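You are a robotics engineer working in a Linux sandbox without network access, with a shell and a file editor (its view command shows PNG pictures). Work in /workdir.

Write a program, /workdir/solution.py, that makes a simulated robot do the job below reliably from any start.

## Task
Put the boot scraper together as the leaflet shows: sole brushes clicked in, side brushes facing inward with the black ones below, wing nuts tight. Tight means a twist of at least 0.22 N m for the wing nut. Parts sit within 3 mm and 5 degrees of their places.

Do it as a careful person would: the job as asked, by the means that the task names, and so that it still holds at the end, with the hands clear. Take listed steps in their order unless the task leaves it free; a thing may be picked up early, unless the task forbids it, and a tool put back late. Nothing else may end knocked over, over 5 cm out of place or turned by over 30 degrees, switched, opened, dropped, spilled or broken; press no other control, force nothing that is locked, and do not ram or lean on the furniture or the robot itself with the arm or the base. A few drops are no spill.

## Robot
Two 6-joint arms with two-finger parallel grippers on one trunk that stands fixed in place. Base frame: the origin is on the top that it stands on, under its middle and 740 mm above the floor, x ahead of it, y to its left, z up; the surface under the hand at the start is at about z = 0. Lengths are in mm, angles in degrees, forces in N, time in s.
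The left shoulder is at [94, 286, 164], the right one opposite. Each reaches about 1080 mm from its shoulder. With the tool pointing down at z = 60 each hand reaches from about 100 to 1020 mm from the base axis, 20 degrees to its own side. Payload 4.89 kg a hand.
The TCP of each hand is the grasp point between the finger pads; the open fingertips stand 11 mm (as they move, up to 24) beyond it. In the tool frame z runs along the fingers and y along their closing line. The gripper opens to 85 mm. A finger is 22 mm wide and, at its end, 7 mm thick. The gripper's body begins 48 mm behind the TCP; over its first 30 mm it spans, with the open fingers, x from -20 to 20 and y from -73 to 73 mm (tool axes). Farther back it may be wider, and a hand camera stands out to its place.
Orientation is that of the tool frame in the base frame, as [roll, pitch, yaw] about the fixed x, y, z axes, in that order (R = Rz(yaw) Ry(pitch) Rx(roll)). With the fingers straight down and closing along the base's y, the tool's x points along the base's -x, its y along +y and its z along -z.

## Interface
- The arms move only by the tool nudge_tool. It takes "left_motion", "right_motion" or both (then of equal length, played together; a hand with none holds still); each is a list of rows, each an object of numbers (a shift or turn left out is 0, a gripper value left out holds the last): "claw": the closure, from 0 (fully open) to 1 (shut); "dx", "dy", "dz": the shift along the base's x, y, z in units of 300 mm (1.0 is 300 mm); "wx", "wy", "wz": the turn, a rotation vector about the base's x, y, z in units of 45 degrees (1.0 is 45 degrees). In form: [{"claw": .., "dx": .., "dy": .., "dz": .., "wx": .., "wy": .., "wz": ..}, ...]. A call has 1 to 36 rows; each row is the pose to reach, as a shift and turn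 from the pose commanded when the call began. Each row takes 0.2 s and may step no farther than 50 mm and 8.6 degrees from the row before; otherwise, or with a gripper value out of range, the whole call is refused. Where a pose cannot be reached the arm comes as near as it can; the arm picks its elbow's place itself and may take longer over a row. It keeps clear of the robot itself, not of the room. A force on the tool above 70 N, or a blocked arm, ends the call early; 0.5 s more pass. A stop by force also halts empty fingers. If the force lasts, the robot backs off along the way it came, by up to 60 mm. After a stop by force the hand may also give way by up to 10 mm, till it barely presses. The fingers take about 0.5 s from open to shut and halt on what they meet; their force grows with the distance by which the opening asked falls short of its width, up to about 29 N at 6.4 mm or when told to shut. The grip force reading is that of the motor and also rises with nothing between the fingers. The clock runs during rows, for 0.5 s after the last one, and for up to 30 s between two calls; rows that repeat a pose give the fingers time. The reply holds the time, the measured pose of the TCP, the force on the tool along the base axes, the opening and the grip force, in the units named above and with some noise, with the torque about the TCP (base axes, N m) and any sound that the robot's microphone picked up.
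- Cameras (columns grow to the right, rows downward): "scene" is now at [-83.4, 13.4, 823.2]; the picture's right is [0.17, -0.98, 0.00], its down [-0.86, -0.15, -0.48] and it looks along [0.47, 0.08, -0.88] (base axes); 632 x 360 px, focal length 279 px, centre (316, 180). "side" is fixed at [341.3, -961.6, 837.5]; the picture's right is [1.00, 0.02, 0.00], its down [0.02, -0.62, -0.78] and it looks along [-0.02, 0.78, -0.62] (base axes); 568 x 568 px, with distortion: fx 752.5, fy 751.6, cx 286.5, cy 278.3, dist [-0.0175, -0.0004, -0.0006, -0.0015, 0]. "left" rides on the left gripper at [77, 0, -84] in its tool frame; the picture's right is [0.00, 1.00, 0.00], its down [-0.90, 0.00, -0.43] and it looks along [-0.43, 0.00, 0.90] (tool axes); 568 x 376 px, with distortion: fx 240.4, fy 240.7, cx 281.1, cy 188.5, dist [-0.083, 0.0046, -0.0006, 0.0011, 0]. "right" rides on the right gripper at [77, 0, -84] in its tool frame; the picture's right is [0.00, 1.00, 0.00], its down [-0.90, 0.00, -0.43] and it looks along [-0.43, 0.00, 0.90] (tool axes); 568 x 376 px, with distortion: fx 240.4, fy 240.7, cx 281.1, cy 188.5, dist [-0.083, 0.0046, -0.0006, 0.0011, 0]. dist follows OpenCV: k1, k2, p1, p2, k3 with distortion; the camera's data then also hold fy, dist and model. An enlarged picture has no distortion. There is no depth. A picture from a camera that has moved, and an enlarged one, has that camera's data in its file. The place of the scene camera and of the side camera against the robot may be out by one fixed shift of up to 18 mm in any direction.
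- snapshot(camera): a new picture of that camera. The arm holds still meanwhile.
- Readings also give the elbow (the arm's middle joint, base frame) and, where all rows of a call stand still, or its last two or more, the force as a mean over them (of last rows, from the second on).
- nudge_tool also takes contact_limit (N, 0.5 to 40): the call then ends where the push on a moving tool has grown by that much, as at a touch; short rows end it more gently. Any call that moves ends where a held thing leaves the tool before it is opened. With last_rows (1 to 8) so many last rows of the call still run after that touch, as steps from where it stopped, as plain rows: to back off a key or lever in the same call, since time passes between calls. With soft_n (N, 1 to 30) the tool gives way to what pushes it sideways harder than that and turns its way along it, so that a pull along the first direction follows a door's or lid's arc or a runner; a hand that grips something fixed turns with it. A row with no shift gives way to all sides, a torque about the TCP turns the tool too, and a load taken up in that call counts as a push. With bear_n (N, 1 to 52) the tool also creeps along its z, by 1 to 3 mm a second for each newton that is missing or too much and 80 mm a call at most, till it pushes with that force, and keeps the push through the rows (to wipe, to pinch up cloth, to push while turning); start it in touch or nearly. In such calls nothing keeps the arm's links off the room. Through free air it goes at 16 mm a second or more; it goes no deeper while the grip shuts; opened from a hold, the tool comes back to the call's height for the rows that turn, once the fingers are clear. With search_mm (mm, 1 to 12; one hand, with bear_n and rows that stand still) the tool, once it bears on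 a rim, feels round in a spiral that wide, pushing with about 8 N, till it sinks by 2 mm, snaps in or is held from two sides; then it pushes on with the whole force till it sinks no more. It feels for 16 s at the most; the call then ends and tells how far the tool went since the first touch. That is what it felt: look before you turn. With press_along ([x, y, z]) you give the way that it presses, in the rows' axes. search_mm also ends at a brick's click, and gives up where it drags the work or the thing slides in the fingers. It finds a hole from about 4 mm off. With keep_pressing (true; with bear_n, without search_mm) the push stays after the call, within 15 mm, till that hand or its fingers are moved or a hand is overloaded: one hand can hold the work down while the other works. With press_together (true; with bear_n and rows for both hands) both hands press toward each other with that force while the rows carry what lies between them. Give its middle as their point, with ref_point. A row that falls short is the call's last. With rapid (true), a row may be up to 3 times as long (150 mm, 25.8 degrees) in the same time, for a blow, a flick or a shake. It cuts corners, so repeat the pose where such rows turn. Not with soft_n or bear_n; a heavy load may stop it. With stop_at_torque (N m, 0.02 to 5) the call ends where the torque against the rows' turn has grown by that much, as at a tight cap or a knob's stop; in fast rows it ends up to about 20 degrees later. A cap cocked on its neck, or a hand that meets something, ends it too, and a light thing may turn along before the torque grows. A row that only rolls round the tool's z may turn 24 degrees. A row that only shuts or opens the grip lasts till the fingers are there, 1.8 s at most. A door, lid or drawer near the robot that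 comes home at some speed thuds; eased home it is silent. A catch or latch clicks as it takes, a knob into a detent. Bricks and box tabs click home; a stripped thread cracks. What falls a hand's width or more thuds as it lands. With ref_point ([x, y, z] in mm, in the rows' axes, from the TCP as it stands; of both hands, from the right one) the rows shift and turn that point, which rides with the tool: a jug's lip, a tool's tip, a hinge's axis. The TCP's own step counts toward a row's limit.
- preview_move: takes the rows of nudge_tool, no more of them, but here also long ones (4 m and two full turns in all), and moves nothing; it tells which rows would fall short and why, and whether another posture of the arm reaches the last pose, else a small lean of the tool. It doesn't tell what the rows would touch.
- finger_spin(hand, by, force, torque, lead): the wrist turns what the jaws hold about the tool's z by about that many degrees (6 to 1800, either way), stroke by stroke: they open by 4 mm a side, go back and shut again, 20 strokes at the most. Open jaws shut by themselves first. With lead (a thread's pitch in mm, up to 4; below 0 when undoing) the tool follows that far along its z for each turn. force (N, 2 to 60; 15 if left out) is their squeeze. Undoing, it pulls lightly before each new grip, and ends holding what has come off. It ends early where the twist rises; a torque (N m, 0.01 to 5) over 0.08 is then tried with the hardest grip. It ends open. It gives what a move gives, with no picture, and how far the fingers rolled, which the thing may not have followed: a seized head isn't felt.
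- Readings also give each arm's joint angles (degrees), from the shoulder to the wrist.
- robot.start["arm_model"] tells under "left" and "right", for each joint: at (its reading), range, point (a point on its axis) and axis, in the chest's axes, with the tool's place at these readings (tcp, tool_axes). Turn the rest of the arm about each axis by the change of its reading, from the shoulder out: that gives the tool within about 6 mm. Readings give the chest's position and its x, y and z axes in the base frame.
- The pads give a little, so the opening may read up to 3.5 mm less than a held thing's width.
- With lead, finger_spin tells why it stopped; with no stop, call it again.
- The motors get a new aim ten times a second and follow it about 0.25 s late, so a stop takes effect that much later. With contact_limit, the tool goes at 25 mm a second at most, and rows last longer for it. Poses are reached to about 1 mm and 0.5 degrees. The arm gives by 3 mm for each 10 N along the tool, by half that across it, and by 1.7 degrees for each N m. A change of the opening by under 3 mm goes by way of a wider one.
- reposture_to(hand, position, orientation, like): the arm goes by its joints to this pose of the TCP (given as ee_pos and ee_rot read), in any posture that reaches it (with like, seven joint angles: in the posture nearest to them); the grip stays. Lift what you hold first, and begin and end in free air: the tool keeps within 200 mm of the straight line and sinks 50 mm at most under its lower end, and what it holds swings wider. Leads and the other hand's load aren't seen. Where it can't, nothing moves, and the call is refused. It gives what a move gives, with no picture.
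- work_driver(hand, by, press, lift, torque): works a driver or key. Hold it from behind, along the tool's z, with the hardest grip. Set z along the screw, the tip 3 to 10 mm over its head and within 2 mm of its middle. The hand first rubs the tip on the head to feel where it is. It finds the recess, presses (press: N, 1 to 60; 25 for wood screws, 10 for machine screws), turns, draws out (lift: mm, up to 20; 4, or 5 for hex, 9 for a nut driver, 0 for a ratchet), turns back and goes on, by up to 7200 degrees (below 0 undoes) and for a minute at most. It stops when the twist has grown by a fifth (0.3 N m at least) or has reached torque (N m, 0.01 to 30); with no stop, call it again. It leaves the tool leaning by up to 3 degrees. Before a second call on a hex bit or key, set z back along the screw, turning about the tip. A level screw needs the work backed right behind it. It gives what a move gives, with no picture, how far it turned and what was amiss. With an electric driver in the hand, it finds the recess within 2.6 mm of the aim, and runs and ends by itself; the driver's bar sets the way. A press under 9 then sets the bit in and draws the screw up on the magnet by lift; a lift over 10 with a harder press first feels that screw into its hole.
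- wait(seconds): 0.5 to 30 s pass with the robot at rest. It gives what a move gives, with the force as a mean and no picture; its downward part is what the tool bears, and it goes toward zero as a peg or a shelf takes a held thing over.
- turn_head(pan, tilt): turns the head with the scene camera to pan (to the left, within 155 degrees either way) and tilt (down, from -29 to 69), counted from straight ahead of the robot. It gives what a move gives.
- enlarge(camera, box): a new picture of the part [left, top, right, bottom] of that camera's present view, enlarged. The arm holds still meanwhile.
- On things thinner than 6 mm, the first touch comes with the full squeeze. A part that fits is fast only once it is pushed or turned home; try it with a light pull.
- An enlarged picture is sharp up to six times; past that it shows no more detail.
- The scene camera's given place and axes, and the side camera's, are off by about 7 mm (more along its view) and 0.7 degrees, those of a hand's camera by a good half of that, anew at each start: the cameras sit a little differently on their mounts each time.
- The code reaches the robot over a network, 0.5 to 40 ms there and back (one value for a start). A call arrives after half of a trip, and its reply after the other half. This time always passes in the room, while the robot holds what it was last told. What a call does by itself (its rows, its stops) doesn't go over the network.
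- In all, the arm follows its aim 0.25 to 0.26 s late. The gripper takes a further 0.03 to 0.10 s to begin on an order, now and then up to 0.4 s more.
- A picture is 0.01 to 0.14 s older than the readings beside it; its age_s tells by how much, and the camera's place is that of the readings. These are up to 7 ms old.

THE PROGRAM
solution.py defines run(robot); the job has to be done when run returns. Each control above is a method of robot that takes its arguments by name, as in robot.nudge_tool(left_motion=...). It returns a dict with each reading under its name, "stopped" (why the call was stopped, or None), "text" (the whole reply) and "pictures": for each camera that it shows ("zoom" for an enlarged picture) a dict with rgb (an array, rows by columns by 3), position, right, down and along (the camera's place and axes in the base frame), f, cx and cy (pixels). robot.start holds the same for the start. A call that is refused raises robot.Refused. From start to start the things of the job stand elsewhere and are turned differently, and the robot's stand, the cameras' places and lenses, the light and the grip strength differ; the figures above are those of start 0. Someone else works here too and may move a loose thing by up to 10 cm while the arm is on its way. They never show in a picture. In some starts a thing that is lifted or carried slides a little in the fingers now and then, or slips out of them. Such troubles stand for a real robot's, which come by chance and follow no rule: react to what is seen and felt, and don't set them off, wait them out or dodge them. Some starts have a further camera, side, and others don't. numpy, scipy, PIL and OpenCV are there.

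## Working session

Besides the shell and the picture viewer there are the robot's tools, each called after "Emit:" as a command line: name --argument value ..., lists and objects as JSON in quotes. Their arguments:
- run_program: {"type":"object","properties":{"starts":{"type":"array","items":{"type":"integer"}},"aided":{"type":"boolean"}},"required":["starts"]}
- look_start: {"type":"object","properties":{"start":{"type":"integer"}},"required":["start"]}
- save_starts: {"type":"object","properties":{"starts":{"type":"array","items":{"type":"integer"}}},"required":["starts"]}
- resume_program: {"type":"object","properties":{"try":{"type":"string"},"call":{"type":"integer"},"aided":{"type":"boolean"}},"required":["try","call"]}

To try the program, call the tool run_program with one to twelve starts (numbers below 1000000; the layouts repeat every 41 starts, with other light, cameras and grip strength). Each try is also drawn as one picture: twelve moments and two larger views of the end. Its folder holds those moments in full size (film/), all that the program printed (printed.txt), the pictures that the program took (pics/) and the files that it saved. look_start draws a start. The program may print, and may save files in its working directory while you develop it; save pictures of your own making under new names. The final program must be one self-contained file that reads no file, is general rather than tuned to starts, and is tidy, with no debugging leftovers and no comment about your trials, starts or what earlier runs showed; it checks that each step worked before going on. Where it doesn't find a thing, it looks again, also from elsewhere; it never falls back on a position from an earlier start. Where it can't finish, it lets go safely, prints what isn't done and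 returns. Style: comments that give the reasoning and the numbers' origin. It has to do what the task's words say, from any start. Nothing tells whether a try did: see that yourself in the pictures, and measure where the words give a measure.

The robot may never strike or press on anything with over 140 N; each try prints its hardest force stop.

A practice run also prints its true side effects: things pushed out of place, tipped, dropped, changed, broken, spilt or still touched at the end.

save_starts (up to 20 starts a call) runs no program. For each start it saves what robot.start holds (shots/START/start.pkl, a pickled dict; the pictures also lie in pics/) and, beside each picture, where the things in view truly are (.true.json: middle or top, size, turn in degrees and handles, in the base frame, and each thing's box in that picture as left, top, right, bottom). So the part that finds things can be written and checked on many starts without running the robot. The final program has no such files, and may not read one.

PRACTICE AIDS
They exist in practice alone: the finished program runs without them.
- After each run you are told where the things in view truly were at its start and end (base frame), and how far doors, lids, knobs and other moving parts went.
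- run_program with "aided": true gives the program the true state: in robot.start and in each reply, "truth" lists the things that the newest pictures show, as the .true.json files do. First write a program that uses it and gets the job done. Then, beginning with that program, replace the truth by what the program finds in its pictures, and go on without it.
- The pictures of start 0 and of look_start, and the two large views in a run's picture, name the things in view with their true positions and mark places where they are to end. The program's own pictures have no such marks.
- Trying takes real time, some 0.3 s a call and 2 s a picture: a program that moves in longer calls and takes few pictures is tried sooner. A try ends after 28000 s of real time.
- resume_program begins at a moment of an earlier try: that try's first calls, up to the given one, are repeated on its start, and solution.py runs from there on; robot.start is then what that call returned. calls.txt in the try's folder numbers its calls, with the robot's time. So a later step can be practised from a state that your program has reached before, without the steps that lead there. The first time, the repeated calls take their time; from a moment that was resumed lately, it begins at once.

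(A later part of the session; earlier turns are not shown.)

```bash
cd /workdir; cat src/p3_picture.py src/p4_hand.py
```

```text
# ---------------------------------------------------------------- pictures

class Camera:
    """What is learnt about a hand camera: how it sits off its given place, and its colour cast."""

    def __init__(self):
        self.mount = np.zeros(6)  # shift and turn, in the camera's own axes
        self.table_tint = None


class Picture:
    def __init__(self, data, camera):
        self.rgb = np.asarray(data["rgb"])
        self.camera = camera
        self.given_place = np.array(data["position"], float)
        self.given_axes = np.array([data["right"], data["down"], data["along"]], float).T
        self.focal = np.array([data["f"], data.get("fy") or data["f"]], float)
        self.centre = np.array([data["cx"], data["cy"]], float)
        self.distortion = np.array(data["dist"], float) if "dist" in data else np.zeros(5)
        self.hidden = np.zeros(self.rgb.shape[:2], np.uint8)  # up to which height each pixel is blocked

    @property
    def place(self):
        return self.given_place + self.given_axes @ self.camera.mount[:3]

    @property
    def axes(self):
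        return self.given_axes @ rotation(self.camera.mount[3:])

    def project(self, points):
        """Pixels of points; those behind or far beside the camera get a pixel far outside."""
        local = (np.asarray(points, float) - self.place) @ self.axes
        depth = np.maximum(local[..., 2], 1e-3)
        x, y = local[..., 0] / depth, local[..., 1] / depth
        k1, k2, p1, p2, _ = self.distortion
        r2 = np.minimum(x * x + y * y, 4.0)
        gain = 1 + k1 * r2 + k2 * r2 * r2
        pixels = np.stack([x * gain + 2 * p1 * x * y + p2 * (r2 + 2 * x * x),
                           y * gain + 2 * p2 * x * y + p1 * (r2 + 2 * y * y)], -1)
        return np.clip(pixels * self.focal + self.centre, -1e4, 1e4)

    def shows(self, points):
        column, row = np.moveaxis(np.round(self.project(points)).astype(int), -1, 0)
        rows, columns = self.hidden.shape
        inside = (column > 1) & (column < columns - 2) & (row > 1) & (row < rows - 2)
        hidden = self.hidden[np.clip(row, 0, rows - 1), np.clip(column, 0, columns - 1)]
        return inside & (hidden <= np.maximum(points[..., 2], 0))

    def pixel_size(self, point):
        return ((point - self.place) @ self.axes[:, 2]) / self.focal[0]

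    def rays(self, pixels):
        lens = np.array([[self.focal[0], 0, self.centre[0]], [0, self.focal[1], self.centre[1]], [0, 0, 1]])
        flat = cv2.undistortPoints(np.reshape(pixels, (-1, 1, 2)).astype(float), lens, self.distortion)[:, 0]
        rays = np.c_[flat, np.ones(len(flat))] @ self.axes.T
        return (rays / norm(rays)[:, None]).reshape(*np.shape(pixels)[:-1], 3)

    def hide_spheres(self, centres, radii):
        rows, columns = self.hidden.shape
        coarse = np.stack(np.meshgrid(np.linspace(0, columns, 72), np.linspace(0, rows, 48)), -1)
        views = centres - self.place
        hit = self.rays(coarse) @ views.T > np.sqrt(np.maximum(norm(views) ** 2 - radii ** 2, 1))
        self.hidden |= 255 * cv2.resize(hit.any(-1).astype(np.uint8), (columns, rows))

    def hide(self, corners, below=255):
        outline = cv2.convexHull(self.project(corners).astype(np.int32))
        self.hidden = np.maximum(self.hidden, cv2.fillConvexPoly(np.zeros_like(self.hidden), outline, int(below)))

    def sample(self, points, blur=0.0):
        """Colours at a grid of points, smoothed over so many pixels."""
        image = self.rgb.astype(np.float32)
        if blur > 0.3:
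            image = cv2.GaussianBlur(image, (0, 0), blur)
        return cv2.remap(image, self.project(points).astype(np.float32), None, cv2.INTER_LINEAR,
                         borderMode=cv2.BORDER_REPLICATE)


def tints(rgb):
    """Red and blue against green, and green itself, as logarithms: shade changes only the last."""
    log = np.log(np.asarray(rgb, np.float32) + 2)
    return np.stack([log[..., 0] - log[..., 1], log[..., 2] - log[..., 1], log[..., 1]], -1)


def learn_table_tint(picture):
    """Table and paper are the two big smooth surfaces in view, and the table is the yellower."""
    tint = tints(cv2.GaussianBlur(picture.rgb.astype(np.float32), (0, 0), 1.5))
    slope = np.hypot(*np.gradient(tint[..., 2]))
    smooth = tint[(cv2.blur(slope, (7, 7)) < 0.008) & (tint[..., 2] > np.log(40))]
    counts, reds, blues = np.histogram2d(smooth[:, 0], smooth[:, 1], 120, [[-0.6, 0.6]] * 2)
    counts = ndimage.gaussian_filter(counts, 1.5)
    peaks = np.argwhere((counts == ndimage.maximum_filter(counts, 7)) & (counts > 0.4 * counts.max()))
    red, blue = peaks[np.argmin(peaks[:, 1])]
    table = smooth[norm(smooth[:, :2] - [reds[red] + 0.005, blues[blue] + 0.005]) < 0.04]
    picture.camera.table_tint = np.median(table, 0)


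class Plan:
    """The table seen from straight above at one height, pieced together from pictures.

    Columns run along x and rows along y. Each cell comes from the picture that sees it most
    steeply and sharply, and holds its tints less those of the bare table.
    """

    def __init__(self, pictures, low, high, z, cell):
        self.low, self.cell = np.asarray(low, float), cell
        self.xy = np.stack(np.meshgrid(np.arange(low[0], high[0], cell), np.arange(low[1], high[1], cell)), -1)
        points = on_table(self.xy) + z * UP
        self.tint = np.zeros(points.shape, np.float32)
        best, glare = np.zeros(points.shape[:2]), np.zeros(points.shape[:2], bool)
        for picture in pictures:
            rays = picture.place - points
            worth = picture.shows(points) * (rays[..., 2] / norm(rays)) ** 3 * picture.focal[0] / rays[..., 2]
            rgb = picture.sample(points, max(0.5 * cell * worth.max(), 0.7))
            better = worth > best
            self.tint[better] = tints(rgb[better]) - picture.camera.table_tint
            best[better], glare[better] = worth[better], rgb[better][:, 0] > 250
        self.seen = best > 0
        self.glare = self.opened(glare & (self.tint[..., 1] > -0.05), 24)  # overexposed table turns white

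    def opened(self, mask, narrowest):
        square = np.ones((int(narrowest / self.cell) | 1,) * 2, np.uint8)
        return cv2.morphologyEx(mask.astype(np.uint8), cv2.MORPH_OPEN, square) > 0

    def patches(self, mask, narrowest, least_area):
        """The cells' places for each connected patch of a mask, without thin bits and small ones."""
        labels, count = ndimage.label(self.opened(mask & self.seen, narrowest))
        patches = [self.xy[labels == i + 1] for i in range(count)]
        return [patch for patch in patches if len(patch) * self.cell ** 2 > least_area]


def table_corner(pictures):
    """The far and the left edge of the table, as far as the pictures show bare table."""
    plan = Plan(pictures, (0, -700), (1100, 1200), 0, 4.0)
    patches = plan.patches((norm(plan.tint[..., :2]) < 0.055) & (plan.tint[..., 2] > -1.2), 20, 5000)
    if not patches:
        raise Trouble("the table is not in view")
    return np.percentile(np.concatenate(patches), 99.7, axis=0)


# ---------------------------------------------------------------- hands

TRAVEL_Z = 180.0  # TCP height at which any held part clears the studs with room to spare
MARGIN = 14.0  # kept between an arm and the room; long rows stray by up to 8 mm
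SIGHT = 13.0  # the middle of the view that the fingers leave free lies this far off the tool's z
NOTHING = np.zeros((0, 4))


def finger_points(width):
    """Outline of the two fingers in the tool frame: 22 mm wide, 7 mm thick at the tip."""
    rings = [(0, 11, 7), (6, 11, 12.5), (20, 11, 13.5), (33, 12, 17), (42, 14, 32), (62, 20, 36)]
    return np.array([[[x * half, side * min(width / 2 + y * thick, 73), fingertip(width) - back]
                      for back, half, thick in rings for x in (-1, 0, 1) for y in (0, 1)]
                     for side in (-1, 1)])


class Hand:
    """One arm: its readings, its motions and its camera."""

    def __init__(self, robot, side, room):
        self.robot, self.side, self.room = robot, side, room
        start = robot.start
        self.arm = Linkage(np.add(start["arm_model"][side]["point"][0], start["chest position"]))
        self.camera = Camera()
        self.other = None
        self.grip = None  # on the part that it carries
        self.shunned = []  # poses at which something went wrong
        self.read(start)
        self.first_pose = self.pose
        self.aim = self.pose  # the pose commanded, from which rows are counted
        self.parked = False

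    def read(self, reply):
        self.reply = reply
        axes = Rotation.from_euler("xyz", reply[self.side + "_ee_rot"], degrees=True).as_matrix()
        self.pose = self.arm.unwound(pose_from(reply[self.side + "_ee_pos"], axes))
        self.force = np.array(reply[self.side + "_wrist_force"], float)
        self.moment = np.array(reply[self.side + "_moment"], float)
        self.width = reply[self.side + "_gripper_width"]

    # -- single calls

    def ask(self, control, **arguments):
        try:
            reply = control(**arguments)
        except self.robot.Refused as refusal:
            raise Trouble(f"a call was refused: {refusal}") from refusal
        self.room.heard += " ".join(line for line in reply.get("text", "").splitlines() if line.startswith("heard"))
        return reply

    def follow(self, poses, width=None, **options):
        """One call through the poses. Returns whether it ran to its end."""
        poses = np.atleast_2d(poses)
        shifts = (poses[:, :3] - self.aim[:3]) / 300
        turns = rotation_vector(tool_axes(poses) @ tool_axes(self.aim).T) / 45
        rows = [dict(zip(("dx", "dy", "dz", "wx", "wy", "wz"), row.tolist())) for row in np.c_[shifts, turns]]
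        if width is not None:
            rows[0]["claw"] = float(1 - width / 85)
        self.read(self.ask(self.robot.nudge_tool, **{self.side + "_motion": rows}, **options))
        self.parked = False
        stopped, goal = bool(self.reply["stopped"]), self.arm.unwound(poses[-1])
        if "bear_n" in options:  # the tool has crept down, and a search has led it sideways too
            goal = self.pose if "search_mm" in options else at_height(goal, self.pose[2])
        if not stopped and stride(self.pose - goal) > 25:
            self.shunned.append(goal)
            stopped = True
        # The commanded pose drifts off the sum of the rows; where nothing pushes, the reading tells it.
        self.aim = self.pose if stopped or norm(self.force) < 4 else goal
        self.check_grip()
        return not stopped

    def check_grip(self):
        grip = self.grip
        if grip is None or self.width > grip.width - 5:
            return
        self.grip = None
        self.hold(3)  # time for empty fingers to shut
        if self.width < 2:
            raise PartLost(f"the {grip.kind.name} has slipped out of the fingers", grip.part(self.pose))
        self.grip = replace(grip, width=self.width, askew=True)
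        if not grip.askew:
            raise Trouble(f"the {grip.kind.name} has turned in the fingers")

    def hold(self, rows=1, width=None, **options):
        return self.follow([self.aim] * rows, width, **options)

    def line(self, goal, width=None, step=45.0, ease=False, **options):
        """A straight move. The arm strays the more the longer its last rows, so ease shortens them."""
        start = self.aim
        length = stride(goal - start)
        step /= 1 + max(norm(start[3:5]), norm(goal[3:5])) / 200  # in a tilted tool, changes of tilt and yaw add up
        rests, last = [0.0], 1.0 if ease else step
        while rests[-1] + last < length:
            rests.append(rests[-1] + last)
            last = min(1.5 * last, step)
        poses = [goal + (start - goal) * rest / max(length, 1e-9) for rest in reversed(rests)]
        # 20 rows turn by less than half a turn, beyond which a rotation vector is ambiguous.
        return all(self.follow(poses[i:i + 20], width, **options) for i in range(0, len(poses), 20))

    def creep(self, goal, force=7.0):
        """A slow, straight move among things, which ends at a touch. Returns whether it got there."""
        return self.line(self.arm.unwound(goal), step=10, ease=True, contact_limit=force)

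    def settle(self, goal, tolerance=0.55):
        if not self.creep(goal):
            raise Trouble("the hand met something")
        self.correct(goal, tolerance)

    def correct(self, goal, tolerance=0.55):
        """The aim has steps of 1 mm and 0.5 degrees; this mends it by the readings, but not against a push."""
        goal = self.arm.unwound(goal)
        for _ in range(10):
            error = goal - self.pose
            worst = max(np.abs((error[:3] @ tool_axes(goal))[:2]).max(), abs(error[2]) / 2,
                        np.abs(error[3:]).max() * 1.75)
            if worst < tolerance or norm(self.force[:2]) > 4:
                break
            self.follow(self.aim + 0.7 * error)

    def roll(self, angle, drop=0.0, **options):
        """Turns about the tool's own axis, for which a row allows 24 degrees."""
        count = int(abs(angle) / 23) + 1
        return self.follow(self.aim + np.outer(np.arange(1, count + 1) / count, [0, 0, -drop, 0, 0, angle]), **options)

    def sink(self, z, force):
        """Lets the tool bear down with a force, till it is at a height or sinks no more.

        Returns how far it stays above that height. It sinks by 1.8 mm a second for each newton.
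        """
        before = np.inf
        while z + 1.5 < self.pose[2] < before - 0.5:
            before = self.pose[2]
            self.hold(int(np.clip((before - z) / (0.36 * force) - 1, 2, 12)), bear_n=force, press_along=[0, 0, -1])
        return self.pose[2] - z

    def tug(self):
        """Whether what is in the fingers stays where it is under a light pull."""
        return not self.follow([self.pose + lift(0.5 * i) for i in range(1, 11)], contact_limit=2.5)

    def let_go(self):
        self.grip = None
        self.hold(1, min(self.width + 8, 85))

    def rise(self, z=TRAVEL_Z):
        """Straight up, slowly at first, since the fingers may be between things."""
        start = self.aim
        heights = start[2] + np.cumsum(np.minimum(2 * 1.25 ** np.arange(35), 45))
        if z > start[2]:
            self.follow([at_height(start, h) for h in heights[heights < z]] + [at_height(start, z)])

    def lift_out(self):
        """Rises with a part. One that lies under the bulge of a shoulder is first drawn aside."""
        if self.grip.askew and not self.creep(self.aim + lift(8), 12):
            part = self.grip.part(self.pose)
            self.shunned.append(self.pose)
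            self.let_go()
            raise PartMissing(f"what the fingers hold does not come up like a {part.kind.name}", part)
        shifts = np.pad(np.r_[[[0, 0]], ring(15), ring(30), ring(50)], ((0, 0), (0, 4)))
        furniture = self.room.furniture()
        ways = [np.linspace(start + lift(40), at_height(start, TRAVEL_Z), 6) for start in self.aim + shifts]
        gaps = np.array([self.room_left(way, boxes=furniture, fingers=False).min() for way in ways])
        shift = shifts[np.argmax(np.minimum(gaps, 1) - 0.05 * norm(shifts))]
        if shift.any():
            self.creep(self.aim + shift + lift(15))
        self.rise()

    # -- free ways

    def room_left(self, poses, load=None, boxes=None, other=None, fingers=True):
        """Least gap at each pose between this arm and everything else, its own limits included."""
        poses = np.atleast_2d(poses)
        if load is None:
            load = NOTHING if self.grip is None else self.grip.load()
        centres, radii, slack = self.arm.spheres(poses)
        others, other_radii, _ = self.other.arm.spheres(self.other.park_pose() if other is None else other)
        # The arms keep about 20 mm between these spheres by themselves, and stop there.
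        gaps = [slack, sphere_gap(centres[:, 6:], radii[6:], others, other_radii) - 22,
                (centres[:, 6:-4, 2] - radii[6:-4]).min(1),  # the table
                (centres[:, 6:-10, 2] - radii[6:-10]).min(1) - 65]  # the links keep above all that stands on it
        boxes = self.room.boxes() if boxes is None else boxes
        moving = slice(6, None if fingers else -4)  # the first six make up the shoulder
        gaps.append((box_distance(centres[:, moving], boxes) - radii[moving]).min(1))
        if len(load):
            carried = from_tool(poses, load[:, :3])
            gaps += [(box_distance(carried, boxes) - load[:, 3]).min(1),
                     sphere_gap(carried, load[:, 3], centres[:, :29], radii[:29]),  # up to the wrist
                     sphere_gap(carried, load[:, 3], others, other_radii)]
        gaps = np.min(gaps, 0)
        for shunned in self.shunned:  # and all that lies under it
            alike = stride((shunned - poses) * [1, 1, 0, 1, 1, 1]) < 10
            gaps[alike & (poses[:, 2] < shunned[2] + 10)] = 0
        return gaps

    def park_pose(self):
        """High above its own shoulder, where the other arm passes underneath."""
        return make_pose(self.arm.shoulder[:2] + [250, 100 * self.arm.inward], 620, 0)

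    def route(self, start, goal, other=None):
        """The corners of a short, clear way, or None."""
        ends = start, goal = self.arm.unwound([start, goal])
        boxes = self.room.boxes()
        tight = np.maximum(self.room_left(ends, None, boxes, other), -15) - 3

        def clear(poses):
            # Near an end that lies closer to something, the margin grows from what is there.
            needed = np.minimum(MARGIN, (tight + 0.1 * stride(poses[:, None] - ends)).min(1))
            return self.room_left(poses, None, boxes, other) >= needed

        def joins(a, b):
            return clear(np.linspace(a, b, int(stride(b - a) / 20) + 2)[1:]).all()

        if joins(start, goal):
            return [goal]
        middle = (start + goal) / 2
        spots = [start[:2], goal[:2], middle[:2]] + [
            self.arm.shoulder[:2] + reach * heading(angle * self.arm.inward)
            for reach, angle in itertools.product((260, 360, 470), (-30, -5, 20, 45, 70))]
        turns = [start[3:], goal[3:], middle[3:], start[3:] * UP, goal[3:] * UP]
        stops = self.arm.unwound([np.r_[xy, z, turn] for xy, z, turn in
                                  itertools.product(spots, (200, 270, 350, 450, 560), turns)])
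        stops = np.unique(stops[clear(stops)].round(1), axis=0)
        # Ways grow from both ends, by way of the stops with the least detour first, till they meet.
        trees = [[start]], [[goal]]
        for stop in sorted(stops, key=lambda stop: (stride(stop - ends) + 0.3 * norm((stop - ends)[:, :3])).sum()):
            links = [next((way for way in tree[:1] + sorted(tree[1:], key=lambda way: stride(way[-1] - stop))[:3]
                           if joins(way[-1], stop)), None) for tree in trees]
            if all(links):
                way, corners = links[0] + [stop] + links[1][::-1], [0]
                while corners[-1] < len(way) - 1:  # leaves out the corners that are not needed
                    corners.append(next((i for i in range(len(way) - 1, corners[-1] + 1, -1)
                                         if joins(way[corners[-1]], way[i])), corners[-1] + 1))
                return [way[i] for i in corners[1:]]
            for tree, link in zip(trees, links):
                tree += [link + [stop]] if link else []
        return None

    def travel(self, goal, width=None):
        """Goes to a pose in free air by a clear way, the other arm having made room."""
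        self.other.park()
        self._travel(goal, width, self.other.pose)

    def park(self):
        if not self.parked:
            self._travel(self.park_pose(), None, self.other.pose)
            self.parked = True

    def _travel(self, goal, width, other):
        way = self.route(self.aim, goal, other)
        if way is None:
            raise Trouble(f"no clear way for the {self.side} arm")
        for corner in way:
            needed = stride(corner - self.aim) > 4 or width is not None
            if needed and not self.line(corner, width, ease=self.room_left(corner)[0] < 2 * MARGIN):
                raise Trouble(f"the {self.side} arm was held up on its way")
            width = None

    def first_clear(self, poses, costs):
        """The cheapest of some poses in free air at which the arm is clear, or None."""
        order = np.argsort(costs)
        for chunk in np.array_split(order, len(order) // 60 + 1):
            clear = chunk[self.room_left(poses[chunk]) >= MARGIN + 4]
            if len(clear):
                return clear[0]
        return None

    def viewpoint(self, target, distance, lowest=TRAVEL_Z, slant=(0, 0)):
        """A pose from which the camera sees a point from above, slanting by so many degrees toward x and y.

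        Returns the pose that the room allows and by how many degrees it is off that view, or None.
        """
        ways = np.array(list(itertools.product(range(-180, 180, 20), (-24, -12, 0, 12, 24), range(-36, 37, 12))))
        poses = np.array([make_pose((0, 0), 0, yaw, SIGHT + lean, roll) for yaw, lean, roll in ways])
        sight = np.array([-np.sin(np.radians(SIGHT)), 0, np.cos(np.radians(SIGHT))])
        poses[:, :3] = target - tool_axes(poses) @ (CAMERA_AT + distance * sight)
        poses[:, 2] = np.maximum(poses[:, 2], lowest)
        poses = self.arm.unwound(poses)
        rays = from_tool(poses, CAMERA_AT[None])[:, 0] - target
        off = norm(np.degrees(rays[:, :2] / norm(rays)[:, None]) - slant)
        best = self.first_clear(poses, off + 0.1 * np.abs(poses[:, 5] - self.pose[5]))
        return None if best is None else (poses[best], off[best])

    # -- pictures

    def picture_from(self, data, pose=None):
        """A picture with the places marked in which the arms and the own fingers hide the table."""
        pose = self.pose if pose is None else pose
        picture = Picture(data, self.camera)
        centres, radii, _ = self.arm.spheres(pose)
        picture.hide_spheres(centres[0, :-13], radii[:-13] + 12)  # the last 13 are the hand itself
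        centres, radii, _ = self.other.arm.spheres(self.other.pose)
        picture.hide_spheres(centres[0], radii + 12)
        for finger in from_tool(pose, finger_points(self.width).reshape(-1, 3)).reshape(2, -1, 6, 3):
            for lower, upper in zip(finger, finger[1:]):
                picture.hide(np.r_[lower, upper])
        picture.hide(from_tool(pose, np.array(list(itertools.product((-20, 20), (-73, 73), (-46, -62))))))  # the body
        return picture

    def view(self, pose):
        """What the camera would take in at a pose, as a picture whose colours mean nothing."""
        data = self.robot.start["pictures"][self.side]
        turn = tool_axes(pose) @ tool_axes(self.first_pose).T
        moved = {axis: turn @ data[axis] for axis in ("right", "down", "along")}
        moved["position"] = pose[:3] + turn @ (data["position"] - self.first_pose[:3])
        return self.picture_from({**data, **moved}, pose)

    def snapshot(self):
        return self.picture_from(self.ask(self.robot.snapshot, camera=self.side)["pictures"][self.side])

    def zoom(self, points):
        """An enlarged picture that takes in the points, as far as they lie in the camera's view."""
        view = self.view(self.pose)
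        size = np.array(view.rgb.shape[1::-1], float)
        pixels = np.clip(view.project(np.reshape(points, (-1, 3))), 0, size)
        low, high = pixels.min(0), pixels.max(0)
        extent = np.minimum(np.maximum(high - low, size / 6), size)  # sharp up to six times
        low = np.clip((low + high - extent) / 2, 0, size - extent)
        cutout = [int(value) for value in np.r_[low, low + extent]]
        return self.picture_from(self.ask(self.robot.enlarge, camera=self.side, box=cutout)["pictures"]["zoom"])
```

```bash
cd /workdir; cat src/p5_things.py src/p6_find.py
```

```text
# ---------------------------------------------------------------- the kit

@dataclass(frozen=True, eq=False)
class Kind:
    """Sizes as measured on the parts; the fingers always close across the width."""
    name: str
    length: float
    width: float
    height: float
    opening: float  # of the fingers on their way down
    tips: float  # height of the fingertips over the part's underside in the grip
    tipped_from: "Kind" = None

    @property
    def standing(self):
        return self.tipped_from or self


# The tips keep above the fences (6 high), the bar's slots (20) and the sole brushes beside
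# the black side brushes (8); sleeves and nuts are held low, where they stay upright best.
SOLE = Kind("sole brush", 130, 36, 36, 52, 5.0)
BAR = Kind("scraper bar", 130, 12, 42, 30, 17.5)
SLEEVE = Kind("sleeve", 18, 18, 28, 36, 4.0)
BLACK = Kind("black side brush", 156, 53, 26, 66, 11.0)
YELLOW = Kind("yellow side brush", 156, 53, 26, 66, 11.0)
NUT = Kind("wing nut", 39, 17, 21, 34, 3.0)
KIT = {SOLE: 2, BAR: 1, SLEEVE: 4, BLACK: 2, YELLOW: 2, NUT: 4}
# A part that has fallen may lie tipped over about its length, with its top to the left; for a side
# brush that means standing on its back. Upside down, a part stands on its bristles or its wings.
# On its way up again the bar stands on end, its top edge ahead.
LYING = {kind: replace(kind, width=kind.height, height=kind.width, opening=kind.height + 16,
                       tips=2.0 if kind is BAR else kind.tips, tipped_from=kind) for kind in KIT}
UPSIDE_DOWN = {shape.standing: replace(shape, tipped_from=shape.standing)
               for shape in (SOLE, NUT, LYING[BLACK], LYING[YELLOW])}
BAR_ON_END = Kind(BAR.name, BAR.height, BAR.width, BAR.length, BAR.opening, 110.0, BAR)

# In the frame of the base: x along its long side, y away from the end with the bar's slots.
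PLATE_SIZE, PLATE_TOP, STUD_TOP = (244, 200), 13.0, 100.4
STUDS = np.array([[-95, -35], [-95, 65], [95, -35], [95, 65]], float)


@dataclass
class Thing:
    """A part or the base. yaw runs along its length; a side brush's bristles point left of it."""
    kind: Kind
    xy: np.ndarray
    yaw: float
    z: float = 0.0  # of its underside
    score: float = 0.0
    astray: bool = False  # it may lie tipped over, or on the scraper

    def points(self, local):
        """Points given in the thing's own frame, in the robot's."""
        return np.r_[self.xy, self.z] + np.asarray(local, float) @ about_z(self.yaw).T

    def corners(self, spare=0.0):
        return np.maximum(box_corners(self.box(), spare), [-np.inf, -np.inf, self.z])

    def spine(self):
        """Points along its middle, such that balls of its half width round them make up its shape."""
        count = int(np.ceil(self.kind.length / self.kind.width))
        half = max(self.kind.length - self.kind.width, 0) / 2
        return self.points([[x, 0, self.kind.height / 2] for x in np.linspace(-half, half, count)])

    def box(self, width=None):
        return box(self.xy, self.yaw, self.kind.length, width or self.kind.width, self.z + self.kind.height)


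BASE = Kind("base", *PLATE_SIZE, PLATE_TOP, 0, 0)


def stud_tops(base):
    return base.points(np.c_[STUDS, np.full(4, STUD_TOP)])


@dataclass(frozen=True)
class Place:
    """Where a part belongs, in the frame of the base."""
    kind: Kind
    xy: tuple
    z: float
    yaws: tuple

    def on(self, base, yaw=None):
        yaw = self.yaws[0] if yaw is None else yaw
        return Thing(self.kind, base.points([*self.xy, 0])[:2], base.yaw + yaw, base.z + self.z)

    def holds(self, part, base):
        """Whether a part is seen about here, if not quite home."""
        turn = np.abs(wrap(base.yaw + np.array(self.yaws) - part.yaw)).min()
        return part.kind is self.kind and norm(self.on(base).xy - part.xy) < 7 and turn < 8 and part.z < self.z + 25


ANY_YAW = tuple(range(0, 360, 15))
# The leaflet's steps. Each layer on the studs starts at the top of the one below.
STEPS = [[Place(SOLE, (x, 21), 13, (90, 270)) for x in (-31, 31)],
         [Place(BAR, (0, -81), 13, (0, 180))],
         [Place(SLEEVE, tuple(stud), 13, ANY_YAW) for stud in STUDS],
         [Place(BLACK, (side * 81.5, 15), 41, (side * 90,)) for side in (-1, 1)],
         [Place(YELLOW, (side * 81.5, 15), 67, (side * 90,)) for side in (-1, 1)],
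         [Place(NUT, tuple(stud), 93, ANY_YAW) for stud in STUDS]]


class Room:
    """All that the arms have to keep clear of, as boxes."""

    def __init__(self):
        self.corner = None  # of the table; walls rise right behind its far and its left edge
        self.fixtures = []
        self.clutter = []
        self.base = None
        self.filled = []  # the places that hold their part
        self.loose = []
        self.foreign = {}  # for each material, the places where other things showed it from the start
        self.heard = ""  # since the sole brushes were last known to be clicked in
        self.searches = 0
        self.fumbles = 0  # grips in a row that have failed
        self.let_downs = []  # things that were not what or where they seemed
        self.faults = []  # what is wrong with parts that are fitted

    def missing(self, kind):
        return KIT[kind] - sum(place.kind is kind for place in self.filled)

    def exchange(self, part, *others):
        self.loose = [other for other in self.loose if other is not part] + list(others)

    def empty_places(self):
        return [place for place in itertools.chain(*STEPS) if place not in self.filled]

    def furniture(self):
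        far, left = self.corner + 10
        walls = [box((far + 500, 0), 0, 1000, 5000, 5000), box((0, left + 500), 0, 5000, 1000, 5000)]
        # The head's pole leans back from a foot under the robot's middle.
        mast = [box((0, 0), 0, 110, 110, 135), box((-70, 0), 180, 240, 44, 950, wedge=True)]
        return walls + mast + self.fixtures

    def scraper(self, studs=STUDS):
        if self.base is None:
            return []
        shapes = [((0, 0), *PLATE_SIZE, PLATE_TOP)]
        for side in (-1, 1):  # the bar's slots, and the fences round the sole brushes
            shapes += [((side * 61, -81), 22, 24, 33), ((side * 31, 21), 44, 138, 19)]
        shapes += [(stud, 9, 9, STUD_TOP) for stud in studs]
        boxes = [box(self.base.points([*xy, 0]), self.base.yaw, *size) for xy, *size in shapes]
        for place in self.filled:  # a nut may point any way
            boxes.append(place.on(self.base).box(NUT.length if place.kind is NUT else None))
        return boxes

    def boxes(self, without=None):
        return self.furniture() + self.scraper() + self.clutter + [
            part.box() for part in self.loose if part is not without]


# ---------------------------------------------------------------- finding things by their colours

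def ramp(value, low, high):
    return np.clip((value - low) / (high - low), 0, 1)


def surfaces(plan):
    """How much each cell looks like each material, 0 to 1.

    Red and blue tint against the table's, as measured: wood 0.16, -0.18; yellow bristles 0.13, -0.6;
    brass 0.2, -0.75; steel -0.05, 0.16; paper -0.04, 0.12; the base -0.26, 0.05; red bristles 0.2 to
    0.7, -0.2. Bristles that are black or red are also darker than any shadow.
    """
    bare = plan.tint[plan.seen & (norm(plan.tint[..., :2]) < 0.08) & (plan.tint[..., 2] > -1.2)]
    here = np.median(bare, 0) if len(bare) > 0.1 * plan.seen.size else 0  # the light differs from place to place
    red, blue, light = np.moveaxis((plan.tint - here) * ~plan.glare[..., None], -1, 0)
    dark, golden, green = ramp(light, -0.8, -1.15), ramp(blue, -0.3, -0.45), ramp(red, -0.12, -0.19)
    table = ramp(np.hypot(red, blue), 0.09, 0.045) * ramp(light, -1.6, -1.2)
    wood = ramp(red, 0.06, 0.11) * ramp(red, 0.32, 0.26) * (1 - golden) * ramp(light, -1.4, -1.0)
    return {"table": table,
            "green": green * ramp(blue, 0.2, 0.14),
            "ground": np.maximum(table, green),
            "gap": 0.4 + 0.6 * np.maximum(table, green),  # may hold a neighbour's side, seen at a slant
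            "grey": ramp(blue - red, 0.05, 0.14) * (1 - green) * ramp(light, -1.3, -1.0),
            "wood": wood,
            "woodless": 1 - 0.7 * wood,
            "golden": golden * ramp(red, 0.42, 0.3),
            "brass": golden * ramp(red, 0.42, 0.3) * ramp(red, 0.12, 0.17),
            "black": dark * ramp(red, 0.15, 0.06) * (1 - green),
            "red": dark * ramp(red, 0.06, 0.16) * ramp(blue, -0.6, -0.4),
            "filled": 1 - table}


def grid(xs, ys):
    return np.array(list(itertools.product(xs, ys)), float)


def spread(half, count):
    return np.linspace(-half, half, count)


def ring(radius, count=12):
    return radius * heading(np.arange(count) * 360 / count)


def frame(half_length, half_width, count):
    return np.r_[grid(spread(half_length, count), (-half_width, half_width)),
                 grid((-half_length, half_length), spread(half_width * 0.6, count))]


def both_sides(*points):
    return np.r_[points, np.multiply(points, (-1, 1))]


def side_brush_pattern(bristles):
    return 24, 360, [(bristles, grid(spread(68, 9), (4, 13, 22))), ("wood", grid(spread(74, 8), (-23, -13, -4))),
                     ("gap", np.r_[grid((-85, 85), (-20, -6, 10)), grid(spread(60, 4), (-34, 34))])]


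def upturned_brush_pattern(bristles):
    return 46, 180, [(bristles, grid(spread(68, 9), (-6, 0, 6))), ("gap", frame(86, 21, 4)),
                     ("woodless", grid(spread(60, 5), (-24, -32))), ("woodless", grid(spread(60, 5), (24, 32)))]


BRUSH_BACK_PATTERN = 53, 180, [("wood", grid(spread(72, 10), (-9, 0, 9))), ("gap", frame(85, 20, 4))]
# For each kind: the height at which it is looked for, the turn after which it looks the same, and
# the places in its own frame that have to show a certain material.
PATTERNS = {
    BASE: (13, 180, [("green", frame(115, 94, 7)), ("filled", grid(spread(90, 4), spread(70, 4))),
                     ("table", frame(129, 107, 7))]),
    BLACK: side_brush_pattern("black"),
    YELLOW: side_brush_pattern("golden"),
    SOLE: (28, 180, [("red", grid(spread(57, 9), (-12, 0, 12))), ("gap", frame(74, 26, 4))]),
    BAR: (42, 180, [("grey", grid(spread(62, 14), (0,))), ("ground", grid(spread(55, 5), (-13,))),
                    ("ground", grid(spread(55, 5), (13,))), ("ground", grid((-72, 72, -80, 80), (0,)))]),
    NUT: (13, 180, [("golden", ring(5.5, 8)), ("golden", grid((-16, -12, 12, 16), (0,))),
                    ("ground", np.r_[grid((-16, 16), (-10, 10)), grid((0,), (-15, 15)), grid((-28, 28), (0,))])]),
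    SLEEVE: (28, 0, [("grey", ring(6.5)), ("ground", ring(14))]),
    LYING[SOLE]: (30, 360, [("red", grid(spread(55, 9), (3, 9, 15))), ("wood", grid(spread(60, 8), (-15, -10, -5))),
                            ("gap", frame(74, 26, 4))]),
    UPSIDE_DOWN[SOLE]: (36, 180, [("wood", grid(spread(58, 9), (-14, 0, 14))), ("gap", frame(72, 24, 4))]),
    UPSIDE_DOWN[BLACK]: BRUSH_BACK_PATTERN,
    UPSIDE_DOWN[YELLOW]: BRUSH_BACK_PATTERN,
    LYING[BLACK]: upturned_brush_pattern("black"),
    LYING[YELLOW]: upturned_brush_pattern("golden"),
    LYING[BAR]: (12, 180, [("grey", grid(spread(60, 9), (-17, -6, 6, 17))), ("ground", grid(spread(55, 5), (-26,))),
                           ("ground", grid(spread(55, 5), (26,))), ("ground", grid((-70, 70), (-12, 12)))]),
    # The flanks of a lying sleeve mirror the table, which leaves a grey stripe 12 wide.
    LYING[SLEEVE]: (14, 180, [("grey", grid((-3.5, 0, 3.5), spread(12, 7))), ("ground", grid((-12, 12), spread(11, 3))),
                              ("ground", grid((-3, 3), (-17, 17)))]),
    LYING[NUT]: (7, 360, [("golden", grid((-5, 0, 5), (-9, -4))),
                          ("golden", both_sides((11, -1), (14, 3), (17, 5), (15, 7))),
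                          ("ground", both_sides((3, 8), (14, -9), (19, -4), (24, 5), (15, 14), (4, -17)))]),
}
# A match is the product of a pattern's shares. Below these, other things can match as well as parts.
SURE_MATCH = dict.fromkeys(PATTERNS, 0.65) | {
    BASE: 0.55, BLACK: 0.5, YELLOW: 0.5, NUT: 0.68, UPSIDE_DOWN[NUT]: 0.68,
    BAR: 0.8, LYING[BAR]: 0.8, BAR_ON_END: 0.8, SLEEVE: 0.88, LYING[SLEEVE]: 0.85}
LEAST_MATCH = 0.3
# The bar's ends look like sleeves, and one brush's wood like another's.
LOOK_ALIKES = {SLEEVE: [BAR], LYING[SLEEVE]: [BAR],
               **{UPSIDE_DOWN[kind]: [SOLE, BLACK, YELLOW] for kind in (SOLE, BLACK, YELLOW)}}


def find(kind, pictures, centre, reach, taken, z=0.0, astray=False):
    """Things of a kind with their middle within reach of a point, to a few mm, the best first.

    Places inside the boxes of taken are left out. A thing astray may have anything else round it,
    and all pictures that see a place have a say in how it looks.
    """
    height, period, pattern = PATTERNS[kind]
    cell = float(np.clip(min(kind.length, kind.width) / 12, 1.5, 4))
    half = reach + 0.8 * kind.length + 20
    groups = [[picture] for picture in pictures] if astray else [pictures]
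    plans = [Plan(group, centre - half, centre + half, z + height, cell) for group in groups]
    plan, views, votes = plans[0], sum(plan.seen for plan in plans), [(surfaces(plan), plan.seen) for plan in plans]
    shows = {name: np.float32(sum(vote[name] * seen for vote, seen in votes) / np.maximum(views, 1)
                              + 0.3 * (views == 0)) for name in votes[0][0]}  # what is hidden may be anything
    if kind.standing is NUT and z > 60:  # up there it has to stand out from the yellow bristles
        shows["golden"] = shows["brass"]
    own = shows[pattern[0][0]]
    if astray:
        shows["ground"], shows["gap"] = 1 - own, 1 - 0.6 * own

    def match(places, yaws):
        """The score at each place for each yaw."""
        scores = 1.0
        for name, points in pattern:
            at = (places[:, None, None] + points @ about_z(yaws)[:, :2, :2].swapaxes(1, 2) - plan.low) / cell
            shares = cv2.remap(shows[name], at.reshape(len(places), -1, 2).astype(np.float32),
                               None, cv2.INTER_LINEAR)
            scores = scores * shares.reshape(at.shape[:-1]).mean(-1)
        return scores

    size = int(min(kind.width, 100) / cell) | 1
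    likely = (cv2.blur(own * (views > 0), (size, size)) > 0.12) & (norm(plan.xy - centre) < reach)
    if kind.standing in (SLEEVE, BAR):  # steel parts stand in the open, unlike the like-coloured paper
        likely &= cv2.blur(shows["ground"], (3 * size, 3 * size)) > 0.45
    if kind is BAR:
        likely &= shows["grey"] > 0.6
    spacing = 1 if kind is SLEEVE else 2
    places = plan.xy[::spacing, ::spacing][likely[::spacing, ::spacing]]
    places = places[box_distance(on_table(places) + height * UP / 4, taken) > 0]
    yaw_step = 300 * spacing * cell / 2.5 / max(kind.length, kind.width)
    yaws = np.arange(0, period or 1, yaw_step)
    if not len(places):
        return []
    scores = np.concatenate([match(chunk, yaws) for chunk in np.array_split(places, len(places) // 500 + 1)])
    found = []
    while scores.max() > LEAST_MATCH / 2 and len(found) < 8:
        place, yaw = np.unravel_index(scores.argmax(), scores.shape)
        around = places[place] + grid(spread(4 * cell, 13), spread(4 * cell, 13))
        turns = yaws[yaw] + spread(yaw_step, 9) * bool(period)
        fine = match(around, turns)
        weights = np.maximum(fine - 0.93 * fine.max(), 0)  # the middle of a flat top
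        thing = Thing(kind, weights.sum(1) @ around / weights.sum(), weights.sum(0) @ turns / weights.sum(),
                      z, float(fine.max()), astray)
        scores[box_distance(on_table(places), [thing.box()]) < kind.width / 2] = 0
        scores[place] = 0
        found.append(thing)
    return sorted((thing for thing in found if thing.score > LEAST_MATCH), key=lambda thing: -thing.score)


def sure_parts(room):
    return [part for part in room.loose if part.score > SURE_MATCH[part.kind] and not part.astray]


def trust(room, part):
    """A part that is seen, its score weighed by where it is.

    It counts less at a place that has fooled the eye or had its colour from the start, and more
    at an empty place of its own, where a stud and fences hide much of it.
    """
    material = PATTERNS[part.kind][2][0][0]
    doubts = near(part.xy, [other.xy for other in room.let_downs], 12)
    doubts += 1.5 * (near(part.xy, room.foreign.get(material, []), 25) > 10)
    doubts -= any(place.holds(part, room.base) for place in room.empty_places())
    return replace(part, score=min(part.score * 0.7 ** doubts, 1))


def find_astray(room, kind, pictures, centre, reach, levels=(0,)):
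    """Parts of a kind, whichever way up, the best first. Views from several sides agree on their level."""
    others = sure_parts(room)
    solids = room.scraper(studs=()) + [part.box() for part in others]

    def masked(picture, twins):
        picture = copy.copy(picture)
        for shape in room.scraper() + [part.box() for part in others]:
            picture.hide(box_corners(shape, 1), shape[6] - 8)
        for part in others + [place.on(room.base) for place in room.filled]:
            if part.kind in twins:
                picture.hide(box_corners(part.box(NUT.length if part.kind is NUT else None), 3))
        return picture

    def highest_rest(xy, within):
        """Nothing floats: how high the things near a point reach."""
        shapes = room.scraper(() if kind is SLEEVE else STUDS) + solids + room.clutter  # a sleeve would slide down
        tops = [shape[6] for shape in shapes if box_distance(on_table(xy), [shape]) < within]
        return max(tops + [36 * (near(xy, room.foreign["filled"], within) > 0)])

    found = []
    for variant in [variant for variant in PATTERNS if variant.standing is kind]:
        views = [masked(picture, (kind, *LOOK_ALIKES.get(variant, ()))) for picture in pictures]
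        half = max(variant.length, variant.width) / 2
        for z in [z for z in levels if z < highest_rest(centre, reach + half) + 6]:
            lean = 10 if kind.length > 100 else 3  # a long part may have one end on something
            taken = room.furniture() + [shape for shape in solids if shape[6] > z + lean]
            found += [trust(room, part) for part in find(variant, views, centre, reach, taken, z, astray=True)
                      if z < highest_rest(part.xy, half) + 6
                      and box_distance(part.spine(), room.furniture()).min() > variant.width / 3]
    best = sort_out(found, lambda kind: 3)
    for part in best:  # the middle of the levels that fit about as well
        same = [other for other in found if other.kind is part.kind and norm(other.xy - part.xy) < kind.width / 2]
        weights = np.maximum([other.score - 0.9 * part.score for other in same], 0)
        middle = np.average([np.r_[other.xy, other.z] for other in same], 0, weights)
        part.xy, part.z = middle[:2], middle[2] * (middle[2] > 5)
    return best


def easels(plan):
    """Wedges for the leaflets, which lean back on easels that reach to the table's far edge."""
    far = plan.xy[..., 0].max()
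    paper = (plan.tint[..., 1] - plan.tint[..., 0] > 0.085) & (plan.xy[..., 0] > far - 260)
    paper[:, -1] = paper[0] = True  # closes the printed figures that the plan's border cuts
    wedges = []
    for patch in plan.patches(ndimage.binary_fill_holes(paper), 60, 10000):
        rows = np.unique(patch[:, 1])
        fronts = np.array([patch[patch[:, 1] == y, 0].min() for y in rows])
        at_front = fronts < np.percentile(fronts, 20) + 25  # farther back, the sheet hides more than it covers
        rows, fronts = rows[at_front], fronts[at_front]
        slope = theilslopes(fronts, rows)[0] if np.ptp(rows) > 300 else 0.0
        yaw = -np.degrees(np.arctan(slope))
        # The sheet is 420 wide and rises 265 over 193; the plan may end before its right side does.
        right, left = min(rows.min(), rows.max() - 420), rows.max()
        front = np.array([np.median(fronts - slope * rows) + slope * (left + right) / 2, (left + right) / 2])
        wedges.append(box(front + (193 / 2 - plan.cell) * heading(yaw), yaw, 193, left - right + 6, 265, wedge=True))
        wedges.append(box(front + 220 * heading(yaw), yaw, 60, left - right + 6, 265))
    return wedges


def clutter(plan, known):
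    """Boxes round the other strongly coloured things, taken to be as high as the highest part."""
    other = (norm(plan.tint[..., :2]) > 0.2) | (plan.tint[..., 2] < -1.5)
    leaflets = plan.xy[..., 0].max() - 180  # beyond this, colours are those of the printed figures
    patches = [patch for patch in plan.patches(other, 5, 100)
               if np.median(box_distance(on_table(patch), known)) > 12 and patch[:, 0].min() < leaflets]
    shapes = [cv2.minAreaRect(patch.astype(np.float32)) for patch in patches]
    return [box(middle, yaw, size[0] + 4, size[1] + 4, 42) for middle, size, yaw in shapes]


def sort_out(candidates, wanted):
    """The likeliest things that don't overlap, as many as are wanted of a kind."""
    def rank(thing):  # a bit of a big thing can pass for a small one, but not the other way round
        return 0.3 * thing.astray - thing.score - thing.kind.standing.width / 100

    kept = []
    for thing in sorted(candidates, key=rank):
        kind = thing.kind.standing
        free = all(box_distance(on_table(thing.xy), [other.box()]) > kind.width / 3 for other in kept)
        if free and sum(other.kind.standing is kind for other in kept) < wanted(kind):
            kept.append(thing)
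    return kept
```

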